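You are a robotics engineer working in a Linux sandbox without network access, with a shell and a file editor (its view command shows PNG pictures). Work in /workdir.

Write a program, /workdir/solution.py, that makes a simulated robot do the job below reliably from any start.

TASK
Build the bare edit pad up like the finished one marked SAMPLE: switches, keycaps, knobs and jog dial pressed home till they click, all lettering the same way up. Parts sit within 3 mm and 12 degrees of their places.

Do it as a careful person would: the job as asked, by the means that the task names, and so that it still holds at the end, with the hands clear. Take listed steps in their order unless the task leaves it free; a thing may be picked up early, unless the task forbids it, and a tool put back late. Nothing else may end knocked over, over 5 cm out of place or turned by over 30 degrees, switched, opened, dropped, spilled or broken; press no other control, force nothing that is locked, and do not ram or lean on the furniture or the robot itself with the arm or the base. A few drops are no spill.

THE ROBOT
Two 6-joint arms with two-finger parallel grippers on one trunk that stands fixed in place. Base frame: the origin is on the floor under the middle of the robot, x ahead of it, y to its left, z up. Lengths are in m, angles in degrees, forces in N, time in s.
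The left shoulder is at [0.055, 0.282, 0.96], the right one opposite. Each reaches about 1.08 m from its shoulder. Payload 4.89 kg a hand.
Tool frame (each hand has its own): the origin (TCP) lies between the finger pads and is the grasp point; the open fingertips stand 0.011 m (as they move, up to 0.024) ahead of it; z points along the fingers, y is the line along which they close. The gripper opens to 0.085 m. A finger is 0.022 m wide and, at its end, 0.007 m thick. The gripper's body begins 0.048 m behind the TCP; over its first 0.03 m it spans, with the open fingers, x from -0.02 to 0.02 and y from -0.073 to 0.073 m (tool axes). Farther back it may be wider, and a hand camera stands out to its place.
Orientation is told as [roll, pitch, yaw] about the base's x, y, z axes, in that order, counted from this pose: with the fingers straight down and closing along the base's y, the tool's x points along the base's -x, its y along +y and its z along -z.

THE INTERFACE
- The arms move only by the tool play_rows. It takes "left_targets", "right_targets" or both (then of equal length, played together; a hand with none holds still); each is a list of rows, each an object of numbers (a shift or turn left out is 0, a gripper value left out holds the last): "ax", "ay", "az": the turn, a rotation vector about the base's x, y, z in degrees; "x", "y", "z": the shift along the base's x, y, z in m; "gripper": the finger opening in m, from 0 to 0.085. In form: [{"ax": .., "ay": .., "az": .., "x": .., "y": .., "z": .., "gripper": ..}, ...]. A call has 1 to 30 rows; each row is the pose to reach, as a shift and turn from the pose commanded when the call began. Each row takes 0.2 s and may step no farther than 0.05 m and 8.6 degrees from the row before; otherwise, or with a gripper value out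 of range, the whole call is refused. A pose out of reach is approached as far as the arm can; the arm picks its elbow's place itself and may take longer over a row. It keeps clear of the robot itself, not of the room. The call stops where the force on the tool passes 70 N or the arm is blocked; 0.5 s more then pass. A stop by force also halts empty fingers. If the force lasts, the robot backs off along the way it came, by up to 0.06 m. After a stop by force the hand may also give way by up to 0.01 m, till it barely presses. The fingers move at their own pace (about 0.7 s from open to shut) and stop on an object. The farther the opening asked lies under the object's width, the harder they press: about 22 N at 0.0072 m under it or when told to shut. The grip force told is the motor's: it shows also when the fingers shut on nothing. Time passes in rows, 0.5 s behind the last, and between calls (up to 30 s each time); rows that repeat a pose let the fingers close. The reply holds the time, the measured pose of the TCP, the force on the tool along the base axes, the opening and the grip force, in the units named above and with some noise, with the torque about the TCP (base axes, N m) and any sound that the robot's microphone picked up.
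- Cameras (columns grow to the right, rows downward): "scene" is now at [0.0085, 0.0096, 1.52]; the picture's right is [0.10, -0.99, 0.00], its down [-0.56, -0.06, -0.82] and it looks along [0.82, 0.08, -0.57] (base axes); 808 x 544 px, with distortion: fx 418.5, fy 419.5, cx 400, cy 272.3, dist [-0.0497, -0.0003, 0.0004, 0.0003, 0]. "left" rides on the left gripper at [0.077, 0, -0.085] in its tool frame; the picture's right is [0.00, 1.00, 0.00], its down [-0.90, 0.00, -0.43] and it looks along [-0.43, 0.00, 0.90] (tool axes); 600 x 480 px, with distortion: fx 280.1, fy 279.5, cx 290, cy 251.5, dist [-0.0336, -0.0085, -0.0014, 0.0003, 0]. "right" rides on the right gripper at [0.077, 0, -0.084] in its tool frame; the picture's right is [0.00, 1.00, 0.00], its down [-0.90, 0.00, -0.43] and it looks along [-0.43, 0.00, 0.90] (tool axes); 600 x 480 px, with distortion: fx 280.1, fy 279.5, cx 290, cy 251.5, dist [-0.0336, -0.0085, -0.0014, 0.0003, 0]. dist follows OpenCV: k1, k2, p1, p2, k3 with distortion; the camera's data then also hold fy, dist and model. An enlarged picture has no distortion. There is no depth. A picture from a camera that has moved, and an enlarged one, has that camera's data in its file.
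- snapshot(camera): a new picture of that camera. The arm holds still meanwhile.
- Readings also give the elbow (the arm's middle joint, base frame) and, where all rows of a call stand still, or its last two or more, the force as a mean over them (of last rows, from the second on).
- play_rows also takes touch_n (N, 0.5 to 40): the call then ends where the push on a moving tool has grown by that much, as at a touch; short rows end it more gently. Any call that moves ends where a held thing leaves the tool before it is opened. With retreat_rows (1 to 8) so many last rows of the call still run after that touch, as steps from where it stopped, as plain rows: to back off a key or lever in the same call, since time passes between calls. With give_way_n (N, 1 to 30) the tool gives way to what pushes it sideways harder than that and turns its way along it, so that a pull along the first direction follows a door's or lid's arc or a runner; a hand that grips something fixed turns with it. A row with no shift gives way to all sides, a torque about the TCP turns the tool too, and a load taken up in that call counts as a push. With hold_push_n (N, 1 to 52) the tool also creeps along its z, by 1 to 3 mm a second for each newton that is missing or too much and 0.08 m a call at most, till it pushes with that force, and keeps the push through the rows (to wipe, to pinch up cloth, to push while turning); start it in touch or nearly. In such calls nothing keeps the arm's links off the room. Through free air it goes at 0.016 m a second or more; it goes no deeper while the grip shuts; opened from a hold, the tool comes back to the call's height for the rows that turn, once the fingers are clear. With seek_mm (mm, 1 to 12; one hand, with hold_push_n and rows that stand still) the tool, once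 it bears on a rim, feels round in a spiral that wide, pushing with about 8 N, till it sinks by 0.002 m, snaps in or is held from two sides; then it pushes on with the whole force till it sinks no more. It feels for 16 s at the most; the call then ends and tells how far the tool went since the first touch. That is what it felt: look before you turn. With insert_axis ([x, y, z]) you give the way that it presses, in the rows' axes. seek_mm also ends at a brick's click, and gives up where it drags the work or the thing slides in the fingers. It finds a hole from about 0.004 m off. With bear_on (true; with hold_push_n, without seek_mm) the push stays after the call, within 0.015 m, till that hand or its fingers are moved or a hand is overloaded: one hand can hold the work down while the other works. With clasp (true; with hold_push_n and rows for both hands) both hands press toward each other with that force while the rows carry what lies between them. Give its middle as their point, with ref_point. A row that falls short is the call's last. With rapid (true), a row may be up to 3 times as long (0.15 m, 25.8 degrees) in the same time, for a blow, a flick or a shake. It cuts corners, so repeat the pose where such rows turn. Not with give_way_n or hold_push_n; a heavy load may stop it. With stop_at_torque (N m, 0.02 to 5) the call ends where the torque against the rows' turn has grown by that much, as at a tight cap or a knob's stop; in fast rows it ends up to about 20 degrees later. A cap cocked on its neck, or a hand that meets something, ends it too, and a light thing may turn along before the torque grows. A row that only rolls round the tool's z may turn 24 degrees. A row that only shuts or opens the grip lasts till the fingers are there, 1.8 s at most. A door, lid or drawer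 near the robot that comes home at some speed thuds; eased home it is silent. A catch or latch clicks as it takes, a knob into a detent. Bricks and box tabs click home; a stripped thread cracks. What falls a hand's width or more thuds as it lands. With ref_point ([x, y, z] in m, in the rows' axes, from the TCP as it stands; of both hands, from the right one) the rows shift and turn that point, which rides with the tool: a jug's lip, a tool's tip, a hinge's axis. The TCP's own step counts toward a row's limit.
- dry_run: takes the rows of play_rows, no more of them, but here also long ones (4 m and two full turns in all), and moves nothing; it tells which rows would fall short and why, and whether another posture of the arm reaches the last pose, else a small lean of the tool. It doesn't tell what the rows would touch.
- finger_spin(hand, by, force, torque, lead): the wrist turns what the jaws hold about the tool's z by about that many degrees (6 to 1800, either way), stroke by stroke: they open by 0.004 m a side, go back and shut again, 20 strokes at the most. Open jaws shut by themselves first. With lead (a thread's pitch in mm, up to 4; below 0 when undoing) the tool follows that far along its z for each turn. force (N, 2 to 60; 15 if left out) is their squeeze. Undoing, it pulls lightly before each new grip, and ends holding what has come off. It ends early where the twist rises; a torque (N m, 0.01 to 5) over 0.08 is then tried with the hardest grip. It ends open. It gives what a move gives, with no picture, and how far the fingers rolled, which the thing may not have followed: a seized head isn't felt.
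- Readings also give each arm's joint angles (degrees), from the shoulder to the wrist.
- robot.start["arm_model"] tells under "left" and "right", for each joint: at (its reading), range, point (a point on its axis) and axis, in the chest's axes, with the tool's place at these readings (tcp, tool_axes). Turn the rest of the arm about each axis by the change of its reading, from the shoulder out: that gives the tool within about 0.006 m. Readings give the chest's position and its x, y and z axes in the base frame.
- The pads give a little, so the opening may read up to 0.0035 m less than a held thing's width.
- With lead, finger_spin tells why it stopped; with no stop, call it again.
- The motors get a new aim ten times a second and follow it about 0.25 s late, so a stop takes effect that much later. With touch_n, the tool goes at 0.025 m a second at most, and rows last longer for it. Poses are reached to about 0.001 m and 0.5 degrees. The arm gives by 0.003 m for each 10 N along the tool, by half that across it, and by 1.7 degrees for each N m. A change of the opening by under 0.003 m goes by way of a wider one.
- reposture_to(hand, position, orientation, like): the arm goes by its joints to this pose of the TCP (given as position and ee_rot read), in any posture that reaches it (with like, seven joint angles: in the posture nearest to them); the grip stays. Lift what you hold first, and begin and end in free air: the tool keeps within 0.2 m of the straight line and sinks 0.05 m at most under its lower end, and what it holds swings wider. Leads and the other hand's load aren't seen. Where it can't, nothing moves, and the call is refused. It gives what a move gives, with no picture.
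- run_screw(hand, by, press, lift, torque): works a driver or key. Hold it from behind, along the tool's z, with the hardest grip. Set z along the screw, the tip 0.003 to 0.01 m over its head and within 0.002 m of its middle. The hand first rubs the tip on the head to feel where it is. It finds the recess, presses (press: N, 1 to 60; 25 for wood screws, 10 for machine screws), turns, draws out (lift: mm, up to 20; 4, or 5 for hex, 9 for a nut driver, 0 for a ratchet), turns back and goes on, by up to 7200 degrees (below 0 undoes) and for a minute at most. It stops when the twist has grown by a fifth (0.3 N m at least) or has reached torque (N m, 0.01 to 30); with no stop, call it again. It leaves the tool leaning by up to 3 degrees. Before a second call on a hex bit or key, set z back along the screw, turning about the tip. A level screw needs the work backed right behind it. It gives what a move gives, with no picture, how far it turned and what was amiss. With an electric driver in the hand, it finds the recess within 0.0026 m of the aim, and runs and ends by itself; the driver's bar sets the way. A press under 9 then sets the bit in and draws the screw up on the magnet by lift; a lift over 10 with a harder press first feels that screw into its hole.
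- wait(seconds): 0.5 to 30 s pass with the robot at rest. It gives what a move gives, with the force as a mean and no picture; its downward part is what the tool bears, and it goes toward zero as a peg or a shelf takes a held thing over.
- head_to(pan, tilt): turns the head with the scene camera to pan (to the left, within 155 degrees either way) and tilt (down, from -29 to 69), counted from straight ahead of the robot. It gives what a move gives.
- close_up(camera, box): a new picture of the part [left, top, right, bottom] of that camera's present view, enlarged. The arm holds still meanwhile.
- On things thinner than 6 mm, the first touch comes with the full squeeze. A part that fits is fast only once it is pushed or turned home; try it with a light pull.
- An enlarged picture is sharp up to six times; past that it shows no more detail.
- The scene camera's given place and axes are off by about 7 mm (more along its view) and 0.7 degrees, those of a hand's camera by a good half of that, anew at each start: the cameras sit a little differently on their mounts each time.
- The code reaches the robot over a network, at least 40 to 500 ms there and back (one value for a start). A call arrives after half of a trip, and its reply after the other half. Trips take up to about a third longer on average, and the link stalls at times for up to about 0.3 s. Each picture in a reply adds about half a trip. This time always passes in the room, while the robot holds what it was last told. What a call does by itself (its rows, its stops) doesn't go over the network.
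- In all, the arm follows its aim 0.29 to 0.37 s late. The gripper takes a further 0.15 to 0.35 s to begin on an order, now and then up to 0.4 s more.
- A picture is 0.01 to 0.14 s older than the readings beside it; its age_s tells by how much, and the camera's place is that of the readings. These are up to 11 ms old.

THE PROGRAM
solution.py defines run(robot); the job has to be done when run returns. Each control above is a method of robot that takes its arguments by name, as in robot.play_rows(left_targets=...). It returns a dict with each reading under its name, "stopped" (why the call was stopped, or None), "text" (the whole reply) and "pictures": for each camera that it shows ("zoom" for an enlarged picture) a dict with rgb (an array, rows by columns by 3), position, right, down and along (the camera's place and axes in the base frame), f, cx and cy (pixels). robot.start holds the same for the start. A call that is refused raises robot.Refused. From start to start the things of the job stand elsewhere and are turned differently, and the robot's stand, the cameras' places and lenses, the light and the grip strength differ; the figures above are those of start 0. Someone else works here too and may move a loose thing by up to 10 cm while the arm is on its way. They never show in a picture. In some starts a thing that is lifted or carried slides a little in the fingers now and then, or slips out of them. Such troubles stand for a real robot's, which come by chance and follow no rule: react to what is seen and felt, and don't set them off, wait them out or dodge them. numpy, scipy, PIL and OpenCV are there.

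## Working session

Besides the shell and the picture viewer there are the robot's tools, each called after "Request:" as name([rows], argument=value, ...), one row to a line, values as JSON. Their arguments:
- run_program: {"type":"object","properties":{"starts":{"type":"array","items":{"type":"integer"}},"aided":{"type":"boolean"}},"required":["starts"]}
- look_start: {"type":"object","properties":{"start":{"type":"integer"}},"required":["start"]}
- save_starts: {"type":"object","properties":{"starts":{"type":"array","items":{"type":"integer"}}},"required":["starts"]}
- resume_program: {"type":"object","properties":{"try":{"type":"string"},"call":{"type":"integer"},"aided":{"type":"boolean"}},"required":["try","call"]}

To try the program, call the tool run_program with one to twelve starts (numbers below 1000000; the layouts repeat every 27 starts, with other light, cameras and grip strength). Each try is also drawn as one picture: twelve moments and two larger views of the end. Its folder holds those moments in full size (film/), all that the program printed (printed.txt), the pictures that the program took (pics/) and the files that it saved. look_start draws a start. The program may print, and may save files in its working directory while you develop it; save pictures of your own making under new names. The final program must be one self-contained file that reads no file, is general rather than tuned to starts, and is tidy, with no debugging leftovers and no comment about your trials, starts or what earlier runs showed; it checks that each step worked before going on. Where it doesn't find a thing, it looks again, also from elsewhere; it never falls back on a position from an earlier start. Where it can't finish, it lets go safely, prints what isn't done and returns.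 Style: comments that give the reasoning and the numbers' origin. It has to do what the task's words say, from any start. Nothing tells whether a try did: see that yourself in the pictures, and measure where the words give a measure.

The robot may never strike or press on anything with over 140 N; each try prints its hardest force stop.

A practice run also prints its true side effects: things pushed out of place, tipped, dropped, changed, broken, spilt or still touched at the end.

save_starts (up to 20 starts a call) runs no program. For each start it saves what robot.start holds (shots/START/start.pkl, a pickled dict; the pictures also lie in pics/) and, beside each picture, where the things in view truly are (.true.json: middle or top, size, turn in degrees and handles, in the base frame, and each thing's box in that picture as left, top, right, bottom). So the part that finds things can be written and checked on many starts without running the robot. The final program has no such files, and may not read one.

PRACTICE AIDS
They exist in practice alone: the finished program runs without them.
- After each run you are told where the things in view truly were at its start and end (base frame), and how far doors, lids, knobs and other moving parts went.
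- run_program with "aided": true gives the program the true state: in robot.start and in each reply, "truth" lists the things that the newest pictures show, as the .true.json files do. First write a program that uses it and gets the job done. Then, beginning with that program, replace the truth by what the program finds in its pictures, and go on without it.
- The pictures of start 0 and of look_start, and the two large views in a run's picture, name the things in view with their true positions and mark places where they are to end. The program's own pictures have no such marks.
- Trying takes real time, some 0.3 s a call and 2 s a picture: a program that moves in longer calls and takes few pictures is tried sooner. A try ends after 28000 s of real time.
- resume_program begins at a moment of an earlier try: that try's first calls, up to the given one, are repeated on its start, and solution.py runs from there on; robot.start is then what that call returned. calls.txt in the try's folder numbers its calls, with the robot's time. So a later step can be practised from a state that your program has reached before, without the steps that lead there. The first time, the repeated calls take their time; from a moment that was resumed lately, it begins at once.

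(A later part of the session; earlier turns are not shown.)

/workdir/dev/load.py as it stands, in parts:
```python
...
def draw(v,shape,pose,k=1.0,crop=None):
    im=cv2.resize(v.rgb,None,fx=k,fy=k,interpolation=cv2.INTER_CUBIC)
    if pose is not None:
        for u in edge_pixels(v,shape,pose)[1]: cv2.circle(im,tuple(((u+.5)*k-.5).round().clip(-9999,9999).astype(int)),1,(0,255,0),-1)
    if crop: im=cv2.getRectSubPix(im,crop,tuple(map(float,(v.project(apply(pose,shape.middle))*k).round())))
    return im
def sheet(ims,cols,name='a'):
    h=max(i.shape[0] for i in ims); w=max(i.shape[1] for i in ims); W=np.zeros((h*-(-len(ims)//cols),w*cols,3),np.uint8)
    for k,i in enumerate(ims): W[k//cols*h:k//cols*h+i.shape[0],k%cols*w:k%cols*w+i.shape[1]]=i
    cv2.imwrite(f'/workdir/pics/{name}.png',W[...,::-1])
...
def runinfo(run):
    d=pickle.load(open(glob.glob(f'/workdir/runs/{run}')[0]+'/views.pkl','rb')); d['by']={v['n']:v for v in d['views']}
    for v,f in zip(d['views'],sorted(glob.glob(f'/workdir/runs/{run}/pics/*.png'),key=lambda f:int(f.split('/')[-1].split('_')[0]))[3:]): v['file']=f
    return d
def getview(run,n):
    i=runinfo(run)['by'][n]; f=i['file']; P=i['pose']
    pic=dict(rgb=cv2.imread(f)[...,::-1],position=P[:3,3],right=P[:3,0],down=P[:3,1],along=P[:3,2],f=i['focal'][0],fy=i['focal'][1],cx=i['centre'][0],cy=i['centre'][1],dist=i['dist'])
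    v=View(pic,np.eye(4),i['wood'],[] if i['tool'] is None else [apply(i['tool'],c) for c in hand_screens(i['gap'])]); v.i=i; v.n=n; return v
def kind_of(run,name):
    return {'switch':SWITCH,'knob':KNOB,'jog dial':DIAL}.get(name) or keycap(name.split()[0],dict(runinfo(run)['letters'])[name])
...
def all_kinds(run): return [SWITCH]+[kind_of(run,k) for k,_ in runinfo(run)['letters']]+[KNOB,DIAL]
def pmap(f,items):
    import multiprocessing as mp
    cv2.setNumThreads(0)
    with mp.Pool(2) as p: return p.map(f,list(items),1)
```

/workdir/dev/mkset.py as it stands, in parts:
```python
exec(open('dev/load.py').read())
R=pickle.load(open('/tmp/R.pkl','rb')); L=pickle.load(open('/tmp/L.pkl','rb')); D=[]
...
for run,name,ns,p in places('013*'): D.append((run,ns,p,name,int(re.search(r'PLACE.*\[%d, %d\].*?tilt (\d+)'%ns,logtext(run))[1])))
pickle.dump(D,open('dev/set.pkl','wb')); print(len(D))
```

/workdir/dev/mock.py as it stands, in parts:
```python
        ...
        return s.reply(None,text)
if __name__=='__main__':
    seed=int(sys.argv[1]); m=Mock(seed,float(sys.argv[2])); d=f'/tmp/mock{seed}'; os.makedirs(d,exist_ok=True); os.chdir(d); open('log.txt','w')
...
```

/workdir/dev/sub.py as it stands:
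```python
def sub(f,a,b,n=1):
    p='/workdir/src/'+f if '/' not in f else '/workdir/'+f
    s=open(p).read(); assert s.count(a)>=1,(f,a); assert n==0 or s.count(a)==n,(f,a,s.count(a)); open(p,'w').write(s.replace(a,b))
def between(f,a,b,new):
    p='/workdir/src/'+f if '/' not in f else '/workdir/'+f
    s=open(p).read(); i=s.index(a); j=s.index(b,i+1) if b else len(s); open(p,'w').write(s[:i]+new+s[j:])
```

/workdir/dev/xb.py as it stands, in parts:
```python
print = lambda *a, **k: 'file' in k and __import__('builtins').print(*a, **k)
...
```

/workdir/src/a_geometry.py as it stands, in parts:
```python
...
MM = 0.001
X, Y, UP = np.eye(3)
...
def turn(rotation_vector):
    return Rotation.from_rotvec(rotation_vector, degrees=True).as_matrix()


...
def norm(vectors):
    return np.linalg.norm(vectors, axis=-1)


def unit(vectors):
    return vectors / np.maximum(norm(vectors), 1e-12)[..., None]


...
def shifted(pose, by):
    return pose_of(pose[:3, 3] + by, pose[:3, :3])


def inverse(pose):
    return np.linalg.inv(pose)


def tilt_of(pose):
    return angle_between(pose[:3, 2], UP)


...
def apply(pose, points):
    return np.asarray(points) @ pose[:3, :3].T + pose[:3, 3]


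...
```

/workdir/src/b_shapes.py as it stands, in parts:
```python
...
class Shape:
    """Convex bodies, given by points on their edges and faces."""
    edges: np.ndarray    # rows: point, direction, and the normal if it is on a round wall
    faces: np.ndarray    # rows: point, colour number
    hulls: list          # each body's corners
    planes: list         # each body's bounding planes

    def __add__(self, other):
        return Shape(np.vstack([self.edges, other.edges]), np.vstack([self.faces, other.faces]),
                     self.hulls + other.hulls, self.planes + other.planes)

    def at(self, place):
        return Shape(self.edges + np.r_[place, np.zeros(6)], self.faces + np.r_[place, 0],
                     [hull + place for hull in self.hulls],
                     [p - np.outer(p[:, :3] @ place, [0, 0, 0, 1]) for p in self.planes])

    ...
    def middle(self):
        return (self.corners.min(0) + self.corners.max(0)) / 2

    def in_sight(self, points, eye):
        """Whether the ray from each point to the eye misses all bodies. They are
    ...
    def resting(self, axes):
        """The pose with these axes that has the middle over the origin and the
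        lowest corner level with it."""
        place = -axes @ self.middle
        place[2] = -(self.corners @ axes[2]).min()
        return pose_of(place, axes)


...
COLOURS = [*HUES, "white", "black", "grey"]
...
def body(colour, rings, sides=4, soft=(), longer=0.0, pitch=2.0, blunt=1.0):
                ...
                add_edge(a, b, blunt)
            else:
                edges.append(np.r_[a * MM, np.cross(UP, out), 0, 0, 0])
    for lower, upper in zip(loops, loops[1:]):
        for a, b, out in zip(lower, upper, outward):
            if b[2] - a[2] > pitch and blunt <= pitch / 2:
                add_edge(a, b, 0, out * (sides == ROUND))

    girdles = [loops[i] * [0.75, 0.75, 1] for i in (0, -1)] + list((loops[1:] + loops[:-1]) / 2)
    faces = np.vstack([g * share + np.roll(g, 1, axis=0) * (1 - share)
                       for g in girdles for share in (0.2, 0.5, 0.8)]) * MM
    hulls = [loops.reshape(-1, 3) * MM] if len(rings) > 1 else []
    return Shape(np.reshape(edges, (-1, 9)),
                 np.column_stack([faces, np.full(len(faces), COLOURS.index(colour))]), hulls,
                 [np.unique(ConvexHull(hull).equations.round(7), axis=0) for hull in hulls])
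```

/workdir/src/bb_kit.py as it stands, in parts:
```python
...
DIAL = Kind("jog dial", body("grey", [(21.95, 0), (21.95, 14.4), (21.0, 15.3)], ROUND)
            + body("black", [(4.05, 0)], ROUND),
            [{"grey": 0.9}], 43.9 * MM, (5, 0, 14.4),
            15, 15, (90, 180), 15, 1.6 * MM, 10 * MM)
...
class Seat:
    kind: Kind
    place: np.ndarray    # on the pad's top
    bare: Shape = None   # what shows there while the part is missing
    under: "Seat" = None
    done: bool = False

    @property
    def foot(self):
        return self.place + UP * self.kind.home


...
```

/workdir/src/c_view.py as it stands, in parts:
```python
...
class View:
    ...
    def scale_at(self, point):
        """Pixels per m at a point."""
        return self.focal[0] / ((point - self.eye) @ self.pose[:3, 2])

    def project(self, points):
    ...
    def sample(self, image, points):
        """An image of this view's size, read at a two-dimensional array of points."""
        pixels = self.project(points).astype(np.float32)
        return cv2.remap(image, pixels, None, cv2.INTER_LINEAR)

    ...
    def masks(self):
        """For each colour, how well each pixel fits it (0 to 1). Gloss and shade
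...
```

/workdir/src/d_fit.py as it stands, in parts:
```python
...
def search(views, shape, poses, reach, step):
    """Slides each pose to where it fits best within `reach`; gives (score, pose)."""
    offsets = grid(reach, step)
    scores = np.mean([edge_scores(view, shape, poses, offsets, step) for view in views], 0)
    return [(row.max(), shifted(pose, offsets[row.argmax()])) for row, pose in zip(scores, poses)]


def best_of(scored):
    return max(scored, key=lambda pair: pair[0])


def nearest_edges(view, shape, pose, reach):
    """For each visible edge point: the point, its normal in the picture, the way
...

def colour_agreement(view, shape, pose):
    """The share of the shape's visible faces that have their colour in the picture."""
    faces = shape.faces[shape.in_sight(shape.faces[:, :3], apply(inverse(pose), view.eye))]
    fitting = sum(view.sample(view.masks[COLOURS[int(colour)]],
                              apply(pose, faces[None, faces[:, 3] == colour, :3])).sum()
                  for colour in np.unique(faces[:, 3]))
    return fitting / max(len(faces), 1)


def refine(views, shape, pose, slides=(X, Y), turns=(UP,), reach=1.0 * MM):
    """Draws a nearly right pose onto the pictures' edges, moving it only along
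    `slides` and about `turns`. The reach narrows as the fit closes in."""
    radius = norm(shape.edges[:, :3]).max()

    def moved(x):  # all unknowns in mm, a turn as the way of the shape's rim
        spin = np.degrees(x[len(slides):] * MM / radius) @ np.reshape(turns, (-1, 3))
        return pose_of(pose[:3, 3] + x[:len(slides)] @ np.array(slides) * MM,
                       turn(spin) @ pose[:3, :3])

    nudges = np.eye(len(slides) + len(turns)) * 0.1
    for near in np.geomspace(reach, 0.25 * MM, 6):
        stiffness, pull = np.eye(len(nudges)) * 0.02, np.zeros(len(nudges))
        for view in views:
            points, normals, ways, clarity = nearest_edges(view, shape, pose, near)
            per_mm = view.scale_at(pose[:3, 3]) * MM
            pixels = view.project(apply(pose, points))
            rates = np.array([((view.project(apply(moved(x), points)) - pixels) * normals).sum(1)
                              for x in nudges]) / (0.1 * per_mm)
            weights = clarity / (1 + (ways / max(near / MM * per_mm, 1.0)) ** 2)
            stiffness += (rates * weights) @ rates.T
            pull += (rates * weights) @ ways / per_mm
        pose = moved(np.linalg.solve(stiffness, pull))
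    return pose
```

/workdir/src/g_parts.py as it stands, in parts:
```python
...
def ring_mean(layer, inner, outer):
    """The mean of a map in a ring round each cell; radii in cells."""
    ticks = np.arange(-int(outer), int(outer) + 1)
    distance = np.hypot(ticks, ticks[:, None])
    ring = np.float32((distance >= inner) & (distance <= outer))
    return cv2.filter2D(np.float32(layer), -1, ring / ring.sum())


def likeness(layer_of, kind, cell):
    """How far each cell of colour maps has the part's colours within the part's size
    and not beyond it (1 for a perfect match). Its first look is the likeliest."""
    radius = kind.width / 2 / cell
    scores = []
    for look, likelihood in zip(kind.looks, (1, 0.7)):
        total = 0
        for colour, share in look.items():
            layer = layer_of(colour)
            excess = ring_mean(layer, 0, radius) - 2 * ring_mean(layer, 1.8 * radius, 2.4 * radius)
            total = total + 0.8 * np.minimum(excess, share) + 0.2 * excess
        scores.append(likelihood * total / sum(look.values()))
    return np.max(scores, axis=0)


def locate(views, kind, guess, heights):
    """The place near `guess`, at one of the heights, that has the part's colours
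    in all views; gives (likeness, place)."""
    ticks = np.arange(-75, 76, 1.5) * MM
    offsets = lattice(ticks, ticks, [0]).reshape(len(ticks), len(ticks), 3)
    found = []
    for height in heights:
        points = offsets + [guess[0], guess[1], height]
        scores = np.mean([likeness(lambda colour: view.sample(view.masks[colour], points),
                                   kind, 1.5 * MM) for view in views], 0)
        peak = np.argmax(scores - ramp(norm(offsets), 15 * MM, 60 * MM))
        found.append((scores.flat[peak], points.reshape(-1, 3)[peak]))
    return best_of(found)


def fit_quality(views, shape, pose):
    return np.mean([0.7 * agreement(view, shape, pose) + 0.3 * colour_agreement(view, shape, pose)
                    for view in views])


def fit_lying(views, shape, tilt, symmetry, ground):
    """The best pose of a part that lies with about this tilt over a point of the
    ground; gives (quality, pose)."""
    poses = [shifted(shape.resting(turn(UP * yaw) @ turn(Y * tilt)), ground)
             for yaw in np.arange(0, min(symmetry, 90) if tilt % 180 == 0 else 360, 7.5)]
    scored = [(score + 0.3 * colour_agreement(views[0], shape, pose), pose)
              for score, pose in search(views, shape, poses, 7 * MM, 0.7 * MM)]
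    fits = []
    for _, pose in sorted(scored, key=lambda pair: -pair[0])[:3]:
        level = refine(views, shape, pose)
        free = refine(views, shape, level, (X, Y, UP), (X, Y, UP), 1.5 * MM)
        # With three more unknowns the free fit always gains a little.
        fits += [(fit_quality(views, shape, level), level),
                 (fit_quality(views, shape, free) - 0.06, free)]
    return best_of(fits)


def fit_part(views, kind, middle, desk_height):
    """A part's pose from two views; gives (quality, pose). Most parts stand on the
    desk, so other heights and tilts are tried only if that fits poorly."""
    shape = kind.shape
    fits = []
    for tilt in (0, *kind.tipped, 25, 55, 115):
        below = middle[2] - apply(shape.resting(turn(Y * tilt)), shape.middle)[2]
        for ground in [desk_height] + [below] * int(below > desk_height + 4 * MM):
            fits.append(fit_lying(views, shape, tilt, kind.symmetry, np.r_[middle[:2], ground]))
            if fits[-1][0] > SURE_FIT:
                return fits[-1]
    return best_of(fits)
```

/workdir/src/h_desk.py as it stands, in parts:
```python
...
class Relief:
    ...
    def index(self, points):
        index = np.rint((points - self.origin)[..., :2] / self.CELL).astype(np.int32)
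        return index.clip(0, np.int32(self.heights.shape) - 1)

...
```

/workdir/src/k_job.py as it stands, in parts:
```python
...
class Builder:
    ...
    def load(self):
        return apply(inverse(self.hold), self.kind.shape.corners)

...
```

```bash
cd /workdir && export OMP_NUM_THREADS=1 && cat > /tmp/t.py <<'E'
exec(open('dev/load.py').read())
D=pickle.load(open('dev/set.pkl','rb')); F=pickle.load(open('/tmp/F.pkl','rb'))
def feats(v,k,pose):
    sh=k.shape; s=v.scale_at(pose[:3,3])*MM
    sil=np.zeros(v.rgb.shape[:2],np.uint8)
    for h in sh.hulls: cv2.fillConvexPoly(sil,cv2.convexHull(np.int32(v.project(apply(pose,h)).round())),1)
    d=(cv2.distanceTransform(1-sil,cv2.DIST_L2,3)-cv2.distanceTransform(sil,cv2.DIST_L2,3))/s
    m=np.max([v.masks[COLOURS[int(c)]] for c in set(sh.faces[:,3]) if k is not DIAL or COLOURS[int(c)]=='grey'],0)
    pts,nrm,ways,cl=nearest_edges(v,sh,pose,.3*MM)
    if len(pts)<10: return [0]*8
    g=cl*np.exp(-.5*(ways/max(.3*s,1))**2); px=v.project(apply(pose,pts)); on=d[px[:,1].astype(int),px[:,0].astype(int)]>-.45
    ang=np.arctan2(*(px-px[on].mean(0))[on].T); go=g[on][np.argsort(ang)]
    w=ndimage.uniform_filter1d(go,max(len(go)//4,1),mode='wrap').min()
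    return [g.mean(),go.mean(),w,colour_agreement(v,sh,pose),m[(d>.5)&(d<2)].mean(),m[(d<-.3)&(d>-1.5)].mean(),m[d<-.3].mean(),(cl*np.exp(-.5*(ways/max(.18*s,1))**2)).mean()]
def work(i):
    run,ns,place,name,tilt=D[i]; views=[getview(run,n) for n in ns]
    return [np.mean([feats(v,kind_of(run,f[1]),f[5]) for v in views],0) for f in F if f[0]==i]
A=np.array(sum(pmap(work,range(len(D))),[])); pickle.dump(A,open('/tmp/A.pkl','wb'))
E
time python /tmp/t.py 2>&1 | tail -3; cat > /tmp/t2.py <<'E'
exec(open('dev/load.py').read())
D=pickle.load(open('dev/set.pkl','rb')); F=pickle.load(open('/tmp/F.pkl','rb')); A=np.nan_to_num(pickle.load(open('/tmp/A.pkl','rb')))
idx=np.array([f[0] for f in F]); right=np.array([f[1]==D[f[0]][3] and abs(tilt_of(f[5])-D[f[0]][4])<20 for f in F]); junk=np.array([D[f[0]][3] is None for f in F]); loc=np.array([f[3] for f in F])
def rep(name,q,show=0):
    P=[];W=[]
    for i in set(idx[~junk]):
        r=np.flatnonzero((idx==i)&right); w=np.flatnonzero((idx==i)&~right)
        r=r[q[r].argmax()]; w=w[q[w].argmax()]; P.append(r); W.append(w)
    P=np.array(P);W=np.array(W); J=np.flatnonzero(junk); J=J[np.argsort(-q[J])]; m=q[P]-q[W]
    print(name,'pos',np.sort(q[P])[[0,1,4,15,70]],'junk',q[J][[0,1,4,15]],'wrong',np.sort(q[W])[::-1][[0,4,15]],'margin',np.sort(m)[[0,1,2,4,8]])
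    if show:
        for t,I in (('pos',P[np.argsort(q[P])]),('junk',J),('wrong',W[np.argsort(m)])):
            for j in I[:show]: print('  ',t,idx[j],D[idx[j]][3:],F[j][1],'%.0f z%.1f'%(tilt_of(F[j][5]),apply(F[j][5],kind_of(D[idx[j]][0],F[j][1]).shape.corners)[:,2].min()/MM-780),'%.2f'%q[j],'%.2f'%loc[j],A[j])
a,sil,w,c,spill,rim,fill,a2=A.T
if __name__=='__main__':
  rep('old',.7*a+.3*c); rep('a',a); rep('sil',sil); rep('w',w); rep('rim-spill',rim-spill); rep('fill-spill',fill-spill)
  rep('mix',.5*a+.2*c+.3*(rim-spill)); rep('mix2',.4*a+.2*w+.2*c+.2*(rim-2*spill),6)
E
python /tmp/t2.py
```

```text
real	0m39.337s
user	1m13.154s
sys	0m4.043s
Traceback (most recent call last):
  File "/tmp/t2.py", line 16, in <module>
    rep('old',.7*a+.3*c); rep('a',a); rep('sil',sil); rep('w',w); rep('rim-spill',rim-spill); rep('fill-spill',fill-spill)
    ~~~^^^^^^^^^^^^^^^^^
  File "/tmp/t2.py", line 8, in rep
    r=r[q[r].argmax()]; w=w[q[w].argmax()]; P.append(r); W.append(w)
        ~~~~~~~~~~~^^
ValueError: attempt to get argmax of an empty sequence
```

```bash
cd /workdir && export OMP_NUM_THREADS=1 && sed -i 's/^        r=r\[q\[r\]/        if not len(r): show and print("no right",i,D[i][3:],[(F[j][1],F[j][2],round(tilt_of(F[j][5]))) for j in w]); continue\n&/' /tmp/t2.py && python /tmp/t2.py
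```

```text
old pos [0.57 0.59 0.62 0.73 0.84] junk [0.77 0.75 0.71 0.69] wrong [0.83 0.81 0.79] margin [-0.12 -0.1  -0.08 -0.06 -0.04]
a pos [0.55 0.57 0.72 0.8  0.86] junk [0.76 0.73 0.71 0.67] wrong [0.86 0.85 0.82] margin [-0.16 -0.13 -0.12 -0.01 -0.01]
sil pos [0.49 0.55 0.69 0.79 0.87] junk [0.8  0.8  0.76 0.74] wrong [0.96 0.95 0.9 ] margin [-0.2  -0.19 -0.16 -0.09 -0.04]
w pos [0.21 0.22 0.34 0.56 0.78] junk [0.63 0.62 0.54 0.49] wrong [0.93 0.88 0.8 ] margin [-0.29 -0.24 -0.23 -0.17 -0.11]
rim-spill pos [0.24 0.33 0.44 0.52 0.73] junk [0.69 0.66 0.58 0.51] wrong [0.87 0.82 0.8 ] margin [-0.25 -0.23 -0.2  -0.18 -0.07]
fill-spill pos [0.43 0.43 0.52 0.61 0.8 ] junk [0.76 0.75 0.7  0.66] wrong [0.97 0.94 0.89] margin [-0.17 -0.11 -0.09 -0.06 -0.03]
mix pos [0.48 0.51 0.57 0.68 0.81] junk [0.68 0.66 0.64 0.6 ] wrong [0.82 0.79 0.76] margin [-0.12 -0.12 -0.11 -0.05 -0.01]
no right 255 ('switch', 77) [('black keycap', 0, 0), ('black keycap', 92, 92), ('black keycap', 105, 105), ('black keycap', 180, 180), ('knob', 0, 0), ('knob', 90, 90), ('knob', 180, 180), ('jog dial', 0, 0), ('jog dial', 90, 89), ('jog dial', 180, 180)]
mix2 pos [0.43 0.45 0.52 0.68 0.8 ] junk [0.62 0.58 0.56 0.52] wrong [0.79 0.76 0.74] margin [-0.14 -0.12 -0.1  -0.04 -0.  ]
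   pos 235 ('knob', 90) knob 90 z-0.7 0.43 0.76 [0.58 0.55 0.21 0.61 0.06 0.3  0.58 0.42]
   pos 219 ('knob', 90) knob 90 z-0.1 0.45 0.78 [0.57 0.55 0.26 0.62 0.11 0.45 0.64 0.44]
   pos 222 ('knob', 90) knob 90 z-0.1 0.47 0.80 [0.55 0.49 0.22 0.69 0.01 0.36 0.65 0.4 ]
   pos 247 ('knob', 90) knob 90 z0.5 0.50 0.73 [0.67 0.66 0.32 0.34 0.05 0.56 0.69 0.52]
   pos 248 ('knob', 90) knob 88 z-0.3 0.52 0.77 [0.77 0.74 0.43 0.26 0.05 0.48 0.67 0.59]
   pos 245 ('knob', 90) knob 90 z0.5 0.56 0.85 [0.72 0.69 0.42 0.5  0.06 0.57 0.71 0.53]
   junk 36 (None, 0) black keycap 97 z-4.3 0.62 0.65 [0.69 0.74 0.62 0.89 0.3  0.82 0.87 0.59]
   junk 116 (None, 0) white keycap 90 z1.7 0.58 0.85 [0.66 0.72 0.49 0.68 0.16 0.74 0.77 0.59]
   junk 149 (None, 0) white keycap 98 z-3.2 0.57 0.90 [0.72 0.75 0.4  0.47 0.13 0.82 0.89 0.62]
   junk 121 (None, 0) white keycap 105 z-0.3 0.56 0.76 [0.61 0.63 0.36 0.95 0.19 0.67 0.83 0.49]
   junk 20 (None, 0) red keycap 99 z0.0 0.56 0.65 [0.76 0.8  0.53 0.78 0.29 0.53 0.8  0.66]
   junk 155 (None, 0) white keycap 109 z-2.4 0.56 0.90 [0.65 0.73 0.47 0.85 0.29 0.72 0.9  0.54]
   wrong 219 ('knob', 90) black keycap 180 z-0.1 0.59 0.90 [0.74 0.75 0.49 0.56 0.09 0.6  0.67 0.63]
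   wrong 222 ('knob', 90) black keycap 105 z-0.1 0.60 0.95 [0.63 0.63 0.51 0.69 0.04 0.6  0.7  0.46]
   wrong 235 ('knob', 90) black keycap 180 z-0.7 0.53 0.86 [0.67 0.65 0.29 0.57 0.02 0.49 0.65 0.53]
   wrong 247 ('knob', 90) black keycap 103 z-1.0 0.59 0.93 [0.74 0.72 0.57 0.59 0.15 0.61 0.69 0.56]
   wrong 245 ('knob', 90) black keycap 180 z0.5 0.60 1.00 [0.7  0.71 0.43 0.74 0.09 0.6  0.71 0.55]
   wrong 230 ('knob', 90) black keycap 180 z-0.7 0.60 1.01 [0.65 0.67 0.44 0.69 0.06 0.68 0.76 0.49]
```

```bash
cd /workdir && export OMP_NUM_THREADS=1 && cat > /tmp/t3.py <<'E'
__name__='x'; exec(open('/tmp/t2.py').read())
ims=[]
for i in (235,219,222,247,248,245,255,10,33):
    r=np.flatnonzero((idx==i)&right); run,ns,p,name,_=D[i]; k=kind_of(run,name)
    if not len(r): print(locate([getview(run,n) for n in ns],k,p,.787+np.arange(0,46,9)*MM),p); continue
    pose=F[r[a[r].argmax()]][5]
    for n in ns:
        v=getview(run,n); ims.append(draw(v,k.shape,pose,150/k.width/v.scale_at(p),(240,240)))
sheet(ims,6)
E
python /tmp/t3.py
```

```text
Traceback (most recent call last):
  File "/tmp/t3.py", line 1, in <module>
    __name__='x'; exec(open('/tmp/t2.py').read())
                  ~~~~^^^^^^^^^^^^^^^^^^^^^^^^^^^
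  File "<string>", line 1, in <module>
  File "<string>", line 2, in <module>
  File "/workdir/src/bb_kit.py", line 61, in <module>
    @dataclass(eq=False)
     ~~~~~~~~~^^^^^^^^^^
AttributeError: 'NoneType' object has no attribute '__dict__'. Did you mean: '__dir__'?
```

```bash
cd /workdir && export OMP_NUM_THREADS=1 && sed -i 's/    under: "Seat" = None/    under: object = None  # the seat that has to be filled first/; s/^    place: np.ndarray    # on/    place: np.ndarray     # on/; s/^    bare: Shape = None   # what/    bare: Shape = None    # what/' src/bb_kit.py && python /tmp/t3.py
```

```text
(0.82703507, array([ 0.76, -0.07,  0.81])) [ 0.73 -0.09  0.79]
```

View /workdir/pics/a.png

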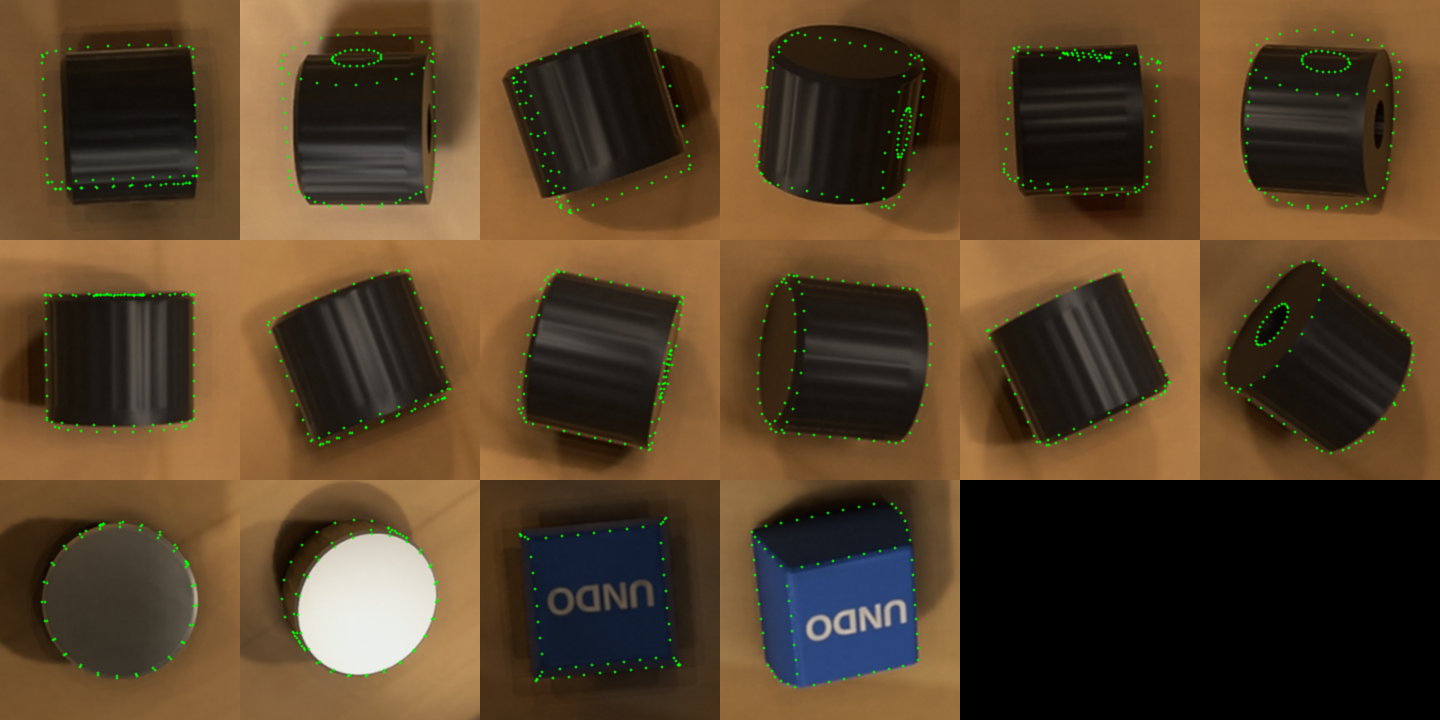

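```bash
cd /workdir && export OMP_NUM_THREADS=1 && cat > /tmp/e.py <<'E'
exec(open('dev/sub.py').read())
sub('b_shapes.py','# rows: point, colour number','# rows: point, normal scaled by the area, colour number')
sub('b_shapes.py','''        return Shape(self.edges + np.r_[place, np.zeros(6)], self.faces + np.r_[place, 0],
''','''        return Shape(self.edges + np.pad(place, (0, 6)), self.faces + np.pad(place, (0, 4)),
''')
between('b_shapes.py','    girdles = ',None,'''    panels = []  # four-cornered; the ends are covered by a band round their middle
    bands = [loops[0] * [0.5, 0.5, 1], *loops, loops[-1] * [0.5, 0.5, 1]]
    for lower, upper in zip(bands, bands[1:]):
        a, b = (lower + upper) / 2, np.roll(lower + upper, 1, axis=0) / 2
        panels += [np.column_stack([(a + share * (b - a)) * MM, np.cross(upper - lower, b - a),
                                    np.full(sides, COLOURS.index(colour))])
                   for share in (0.2, 0.5, 0.8)]
    hulls = [loops.reshape(-1, 3) * MM] if len(rings) > 1 else []
    return Shape(np.reshape(edges, (-1, 9)), np.vstack(panels), hulls,
                 [np.unique(ConvexHull(hull).equations.round(7), axis=0) for hull in hulls])


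''')
between('d_fit.py','def colour_agreement','def refine','''def colour_agreement(view, shape, pose):
    """The share of the shape's picture that has the right colour."""
    eye = apply(inverse(pose), view.eye)
    faces = shape.faces[shape.in_sight(shape.faces[:, :3], eye)]
    areas = abs(faces[:, 3:6] @ unit(eye))
    points = apply(pose, faces[None, :, :3])
    return sum(view.sample(view.masks[COLOURS[int(colour)]], points)[0]
               @ (areas * (faces[:, 6] == colour))
               for colour in np.unique(faces[:, 6])) / areas.sum()


''')
between('g_parts.py','    scores = []\n    for look','def locate','''    scores = []
    for look, likelihood in zip(kind.looks, (1, 0.7)):
        matches = []
        for colour, share in look.items():
            layer = layer_of(colour) / share
            excess = ring_mean(layer, 0, radius) - 2 * ring_mean(layer, 1.8 * radius, 2.4 * radius)
            matches.append(0.8 * excess.clip(0, 1) + 0.2 * excess.clip(0, 1.5))
        scores.append(likelihood * np.prod(matches, axis=0) ** (1 / len(look)))
    return np.max(scores, axis=0)


''')
sub('g_parts.py','15 * MM, 60 * MM','8 * MM, 45 * MM')
sub('g_parts.py','np.arange(-75, 76, 1.5)','np.arange(-72, 73, 1.5)')
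between('g_parts.py','def fit_lying','def fit_part','''def fit_lying(views, shape, tilt, symmetry, ground):
    """The best pose of a part that lies with about this tilt over a point of the
    ground; gives (quality, pose)."""
    poses = [shifted(shape.resting(turn(UP * yaw) @ turn(Y * tilt)), ground)
             for yaw in np.arange(0, min(symmetry, 90) if tilt % 180 == 0 else 360, 7.5)]
    scores, poses = map(np.array, zip(*search(views, shape, poses, 7 * MM, 0.7 * MM)))
    peaks = np.flatnonzero(scores == ndimage.maximum_filter(scores, 7, mode="wrap"))
    poses = [refine(views, shape, pose) for pose in poses[peaks[np.argsort(-scores[peaks])[:4]]]]
    return best_of((fit_quality(views, shape, pose), pose) for pose in poses)


''')
E
python /tmp/e.py; cat > /tmp/t1.py <<'E'
exec(open('dev/load.py').read())
D=pickle.load(open('dev/set.pkl','rb'))
def work(i):
    run,ns,place,name,tilt=D[i]; views=[getview(run,n) for n in ns]; h=runinfo(run)['desk']; out=[]
    for k in all_kinds(run):
        s,p=locate(views,k,place,h+k.shape.middle[2]+np.arange(0,46,9)*MM)
        if k.name==name and (s<.45 or norm((p-place)[:2])>.01): print('low',i,name,tilt,s,(p-place)/MM)
        if s>.2 and norm((p-place)[:2])<.02:
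            for t in (0,*k.tipped):
                q,pose=fit_lying(views,k.shape,t,k.symmetry,np.r_[p[:2],h]); out.append((i,k.name,t,s,q,pose))
    return out
F=sum(pmap(work,range(len(D))),[]); pickle.dump(F,open('/tmp/F.pkl','wb')); print(len(F))
E
time python /tmp/t1.py; python /tmp/t.py 2>&1 | tail -1; python /tmp/t2.py
```

```text
2257
IndexError: list index out of range
old pos [0.17 0.2  0.24 0.29 0.46] junk [0.94 0.92 0.91 0.85] wrong [0.94 0.91 0.9 ] margin [-0.68 -0.67 -0.64 -0.58 -0.52]
a pos [0.18 0.21 0.27 0.31 0.51] junk [0.93 0.92 0.9  0.87] wrong [0.93 0.91 0.89] margin [-0.64 -0.62 -0.6  -0.59 -0.48]
sil pos [0.17 0.19 0.25 0.3  0.54] junk [0.96 0.95 0.93 0.89] wrong [0.96 0.95 0.94] margin [-0.71 -0.7  -0.63 -0.62 -0.55]
w pos [0.03 0.04 0.06 0.09 0.23] junk [0.92 0.91 0.88 0.79] wrong [0.93 0.91 0.88] margin [-0.91 -0.83 -0.83 -0.76 -0.7 ]
rim-spill pos [-0.1  -0.07 -0.03  0.    0.18] junk [0.99 0.92 0.9  0.77] wrong [0.99 0.96 0.85] margin [-0.91 -0.85 -0.85 -0.84 -0.81]
fill-spill pos [-0.16 -0.09 -0.08 -0.01  0.34] junk [0.99 0.95 0.91 0.87] wrong [1.   0.97 0.92] margin [-1.01 -0.98 -0.94 -0.91 -0.86]
mix pos [0.12 0.13 0.17 0.22 0.4 ] junk [0.92 0.92 0.91 0.82] wrong [0.93 0.91 0.88] margin [-0.72 -0.67 -0.65 -0.64 -0.56]
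mix2 pos [0.07 0.08 0.1  0.16 0.32] junk [0.92 0.9  0.89 0.81] wrong [0.91 0.89 0.86] margin [-0.76 -0.74 -0.68 -0.67 -0.63]
   pos 245 ('knob', 90) knob 90 z0.5 0.07 0.85 [0.18 0.17 0.04 0.14 0.17 0.16 0.15 0.13]
   pos 234 ('black keycap', 0) black keycap 0 z-0.7 0.08 0.90 [0.34 0.44 0.21 0.   0.38 0.27 0.29 0.26]
   pos 225 ('black keycap', 0) black keycap 0 z-0.1 0.09 0.86 [0.32 0.33 0.06 0.14 0.51 0.63 0.76 0.27]
   pos 110 ('switch', 0) switch 0 z-0.3 0.09 1.07 [0.25 0.23 0.07 0.07 0.2  0.19 0.18 0.18]
   pos 184 ('switch', 0) switch 0 z0.2 0.10 1.06 [0.29 0.33 0.1  0.04 0.17 0.1  0.02 0.22]
   pos 33 ('blue keycap', 0) blue keycap 0 z-0.2 0.12 0.99 [0.24 0.29 0.09 0.42 0.41 0.42 0.35 0.18]
   junk 73 (None, 0) red keycap 105 z0.4 0.92 0.75 [0.93 0.96 0.91 0.92 0.01 0.91 0.95 0.87]
   junk 193 (None, 0) switch 77 z0.2 0.90 0.23 [0.92 0.94 0.9  0.96 0.08 0.95 0.96 0.86]
   junk 17 (None, 0) switch 77 z-0.2 0.90 0.23 [0.9  0.92 0.86 0.96 0.01 0.89 0.94 0.82]
   junk 24 (None, 0) blue keycap 105 z-0.2 0.89 0.66 [0.87 0.89 0.8  0.92 0.   0.99 0.99 0.75]
   junk 116 (None, 0) orange keycap 105 z-0.3 0.89 0.43 [0.9  0.95 0.92 0.97 0.06 0.87 0.94 0.82]
   junk 157 (None, 0) knob 90 z-0.0 0.87 0.39 [0.87 0.87 0.73 0.97 0.01 0.93 0.96 0.75]
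   wrong 184 ('switch', 0) switch 77 z0.2 0.86 1.06 [0.89 0.93 0.86 0.92 0.02 0.77 0.87 0.8 ]
   wrong 8 ('switch', 0) red keycap 180 z-0.2 0.89 0.25 [0.91 0.94 0.89 0.96 0.04 0.89 0.92 0.82]
   wrong 175 ('blue keycap', 0) switch 90 z-0.0 0.80 0.24 [0.81 0.86 0.76 0.84 0.   0.79 0.98 0.77]
   wrong 10 ('jog dial', 0) white keycap 0 z-0.2 0.89 0.56 [0.9  0.96 0.93 0.97 0.11 0.96 0.96 0.83]
   wrong 190 ('switch', 0) switch 77 z0.2 0.86 1.07 [0.87 0.93 0.87 0.96 0.07 0.89 0.94 0.77]
   wrong 225 ('black keycap', 0) knob 90 z-0.1 0.75 0.77 [0.76 0.79 0.64 0.83 0.   0.74 0.97 0.71]
real	3m12.717s
user	6m20.005s
sys	0m2.373s
```

```bash
cd /workdir && export OMP_NUM_THREADS=1 && sed -i 's/faces\[:,3\]/faces[:,6]/' /tmp/t.py && python /tmp/t.py 2>/dev/null && python /tmp/t2.py
```

```text
old pos [0.66 0.69 0.72 0.76 0.84] junk [0.75 0.74 0.72 0.69] wrong [0.81 0.76 0.74] margin [-0.04 -0.02 -0.    0.01  0.05]
a pos [0.61 0.67 0.74 0.78 0.85] junk [0.72 0.68 0.67 0.63] wrong [0.87 0.84 0.73] margin [-0.06 -0.02 -0.01 -0.    0.  ]
sil pos [0.65 0.66 0.69 0.78 0.87] junk [0.78 0.75 0.71 0.68] wrong [0.93 0.89 0.86] margin [-0.09 -0.05 -0.05 -0.02 -0.02]
w pos [0.23 0.32 0.41 0.52 0.76] junk [0.57 0.53 0.49 0.42] wrong [0.88 0.79 0.7 ] margin [-0.22 -0.15 -0.13 -0.11 -0.04]
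rim-spill pos [0.39 0.39 0.48 0.52 0.73] junk [0.69 0.66 0.58 0.49] wrong [0.84 0.76 0.73] margin [-0.17 -0.17 -0.13 -0.06 -0.03]
fill-spill pos [0.43 0.44 0.55 0.61 0.8 ] junk [0.72 0.7  0.68 0.65] wrong [0.97 0.93 0.85] margin [-0.17 -0.07 -0.04 -0.01 -0.  ]
mix pos [0.6  0.62 0.64 0.7  0.81] junk [0.65 0.65 0.63 0.61] wrong [0.79 0.73 0.7 ] margin [-0.02 -0.01 -0.01  0.03  0.04]
mix2 pos [0.54 0.55 0.59 0.68 0.79] junk [0.6  0.57 0.55 0.52] wrong [0.74 0.72 0.67] margin [-0.03 -0.03 -0.    0.04  0.06]
   pos 235 ('knob', 90) knob 90 z-0.7 0.54 0.76 [0.75 0.68 0.23 0.57 0.03 0.46 0.64 0.64]
   pos 247 ('knob', 90) knob 90 z0.5 0.55 0.73 [0.67 0.66 0.32 0.63 0.05 0.56 0.69 0.52]
   pos 248 ('knob', 90) knob 90 z0.5 0.56 0.77 [0.71 0.65 0.42 0.64 0.05 0.44 0.66 0.52]
   pos 213 ('black keycap', 0) black keycap 0 z0.2 0.58 0.70 [0.8  0.75 0.51 0.52 0.13 0.52 0.56 0.62]
   pos 88 ('switch', 0) switch 0 z0.4 0.59 1.07 [0.61 0.66 0.45 0.9  0.14 0.67 0.87 0.44]
   pos 245 ('knob', 90) knob 90 z0.5 0.60 0.85 [0.72 0.69 0.42 0.71 0.06 0.57 0.71 0.53]
   junk 117 (None, 0) orange keycap 0 z-0.3 0.60 0.42 [0.68 0.74 0.49 0.52 0.06 0.75 0.45 0.53]
   junk 121 (None, 0) white keycap 105 z-0.3 0.57 0.76 [0.61 0.63 0.36 0.99 0.19 0.67 0.83 0.49]
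   junk 117 (None, 0) white keycap 92 z-0.3 0.55 0.87 [0.57 0.61 0.29 0.85 0.16 0.81 0.82 0.42]
   junk 193 (None, 0) white keycap 105 z0.2 0.55 0.76 [0.59 0.62 0.32 0.99 0.2  0.66 0.84 0.47]
   junk 56 (None, 0) blue keycap 105 z0.1 0.55 0.64 [0.66 0.63 0.37 0.96 0.21 0.51 0.84 0.49]
   junk 121 (None, 0) white keycap 0 z-0.3 0.55 0.76 [0.59 0.67 0.3  0.92 0.19 0.73 0.86 0.49]
   wrong 247 ('knob', 90) black keycap 180 z0.5 0.59 0.93 [0.63 0.66 0.45 0.8  0.05 0.53 0.68 0.46]
   wrong 235 ('knob', 90) black keycap 180 z-0.7 0.57 0.86 [0.67 0.65 0.29 0.76 0.02 0.49 0.65 0.53]
   wrong 245 ('knob', 90) black keycap 180 z0.5 0.60 1.00 [0.7  0.71 0.4  0.81 0.09 0.59 0.71 0.57]
   wrong 219 ('knob', 90) black keycap 180 z-0.1 0.60 0.90 [0.74 0.75 0.49 0.64 0.09 0.6  0.67 0.63]
   wrong 222 ('knob', 90) black keycap 105 z-0.1 0.59 0.95 [0.62 0.62 0.41 0.8  0.04 0.6  0.71 0.43]
   wrong 241 ('knob', 90) black keycap 105 z-0.1 0.60 1.01 [0.62 0.68 0.47 0.84 0.13 0.71 0.75 0.48]
```

```bash
cd /workdir && export OMP_NUM_THREADS=1 && cp /tmp/A.pkl /tmp/A0.pkl && sed -i 's/^    sh=k.shape; s=v.scale_at/    sh=k.shape; pose=refine([v],sh,pose,turns=(),reach=.4*MM); s=v.scale_at/' /tmp/t.py && python /tmp/t.py 2>/dev/null && cat > /tmp/t3.py <<'E'
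__name__='x'; exec(open('/tmp/t2.py').read())
for f in ('/tmp/A0.pkl','/tmp/A.pkl'):
  A=np.nan_to_num(pickle.load(open(f,'rb'))); a,sil,w,c,spill,rim,fill,a2=A.T
  g=np.minimum(c-.6,0)
  rep('a+g',a+.6*g); rep('a+g-sp',a+.6*g-.6*spill); rep('a2+g-sp',a2+.6*g-.6*spill); rep('a2+w+g-sp',.8*a2+.2*w+.6*g-.6*spill); rep('a2+c',.85*a2+.15*c+.5*g-.6*spill,5*(f=='/tmp/A.pkl'))
E
python /tmp/t3.py
```

```text
a+g pos [0.61 0.67 0.73 0.78 0.84] junk [0.72 0.66 0.64 0.61] wrong [0.75 0.74 0.7 ] margin [-0.06  0.02  0.02  0.05  0.08]
a+g-sp pos [0.53 0.64 0.68 0.73 0.82] junk [0.6  0.59 0.56 0.5 ] wrong [0.75 0.72 0.67] margin [-0.09 -0.02  0.02  0.04  0.06]
a2+g-sp pos [0.36 0.49 0.5  0.59 0.69] junk [0.48 0.47 0.46 0.38] wrong [0.63 0.6  0.56] margin [-0.13 -0.11 -0.03  0.02  0.05]
a2+w+g-sp pos [0.36 0.46 0.48 0.58 0.7 ] junk [0.46 0.44 0.4  0.35] wrong [0.62 0.59 0.55] margin [-0.1  -0.08 -0.02  0.04  0.07]
a2+c pos [0.43 0.5  0.52 0.6  0.71] junk [0.48 0.48 0.46 0.42] wrong [0.65 0.63 0.59] margin [-0.09 -0.07 -0.04  0.03  0.05]
a+g pos [0.73 0.73 0.8  0.83 0.88] junk [0.73 0.67 0.65 0.64] wrong [0.8  0.78 0.74] margin [0.   0.02 0.06 0.07 0.09]
a+g-sp pos [0.67 0.69 0.74 0.78 0.85] junk [0.6  0.6  0.59 0.53] wrong [0.79 0.77 0.71] margin [0.01 0.01 0.02 0.04 0.06]
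a2+g-sp pos [0.5  0.52 0.61 0.68 0.76] junk [0.54 0.51 0.49 0.41] wrong [0.72 0.68 0.6 ] margin [-0.06 -0.05  0.    0.02  0.05]
a2+w+g-sp pos [0.45 0.48 0.58 0.65 0.76] junk [0.51 0.48 0.44 0.39] wrong [0.69 0.66 0.63] margin [-0.05 -0.05  0.02  0.04  0.07]
a2+c pos [0.49 0.53 0.62 0.68 0.77] junk [0.53 0.52 0.49 0.45] wrong [0.71 0.67 0.64] margin [-0.08 -0.06  0.02  0.02  0.05]
   pos 213 ('black keycap', 0) black keycap 0 z0.2 0.49 0.70 [0.79 0.73 0.4  0.52 0.12 0.52 0.56 0.62]
   pos 248 ('knob', 90) knob 90 z0.5 0.53 0.77 [0.73 0.69 0.45 0.63 0.05 0.44 0.66 0.55]
   pos 245 ('knob', 90) knob 90 z0.5 0.54 0.85 [0.73 0.71 0.39 0.71 0.06 0.56 0.71 0.56]
   pos 140 ('black keycap', 0) black keycap 0 z-0.3 0.59 0.70 [0.81 0.82 0.59 0.62 0.1  0.7  0.63 0.65]
   pos 103 ('black keycap', 0) black keycap 0 z0.4 0.62 0.72 [0.84 0.84 0.71 0.62 0.09 0.71 0.65 0.68]
   junk 117 (None, 0) orange keycap 180 z-0.3 0.53 0.42 [0.7  0.73 0.35 0.5  0.06 0.62 0.43 0.64]
   junk 44 (None, 0) orange keycap 180 z0.1 0.52 0.47 [0.65 0.57 0.15 0.6  0.1  0.22 0.41 0.58]
   junk 117 (None, 0) white keycap 180 z-0.3 0.51 0.87 [0.68 0.78 0.58 0.57 0.1  0.33 0.65 0.59]
   junk 193 (None, 0) white keycap 180 z0.2 0.49 0.76 [0.64 0.63 0.28 0.95 0.2  0.56 0.84 0.56]
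   junk 79 (None, 0) jog dial 90 z0.4 0.49 0.27 [0.68 0.7  0.28 0.47 0.01 0.17 0.4  0.58]
   wrong 213 ('black keycap', 0) black keycap 180 z0.2 0.57 0.70 [0.72 0.75 0.41 0.75 0.11 0.46 0.53 0.61]
   wrong 245 ('knob', 90) black keycap 180 z0.5 0.60 1.00 [0.73 0.75 0.45 0.81 0.09 0.58 0.71 0.63]
   wrong 78 ('switch', 0) white keycap 180 z0.4 0.66 0.78 [0.79 0.76 0.6  0.66 0.1  0.43 0.56 0.73]
   wrong 140 ('black keycap', 0) knob 90 z-0.3 0.57 0.61 [0.71 0.73 0.3  0.57 0.06 0.6  0.59 0.62]
   wrong 235 ('knob', 90) black keycap 180 z-0.7 0.60 0.86 [0.7  0.73 0.35 0.71 0.03 0.5  0.65 0.6 ]
```

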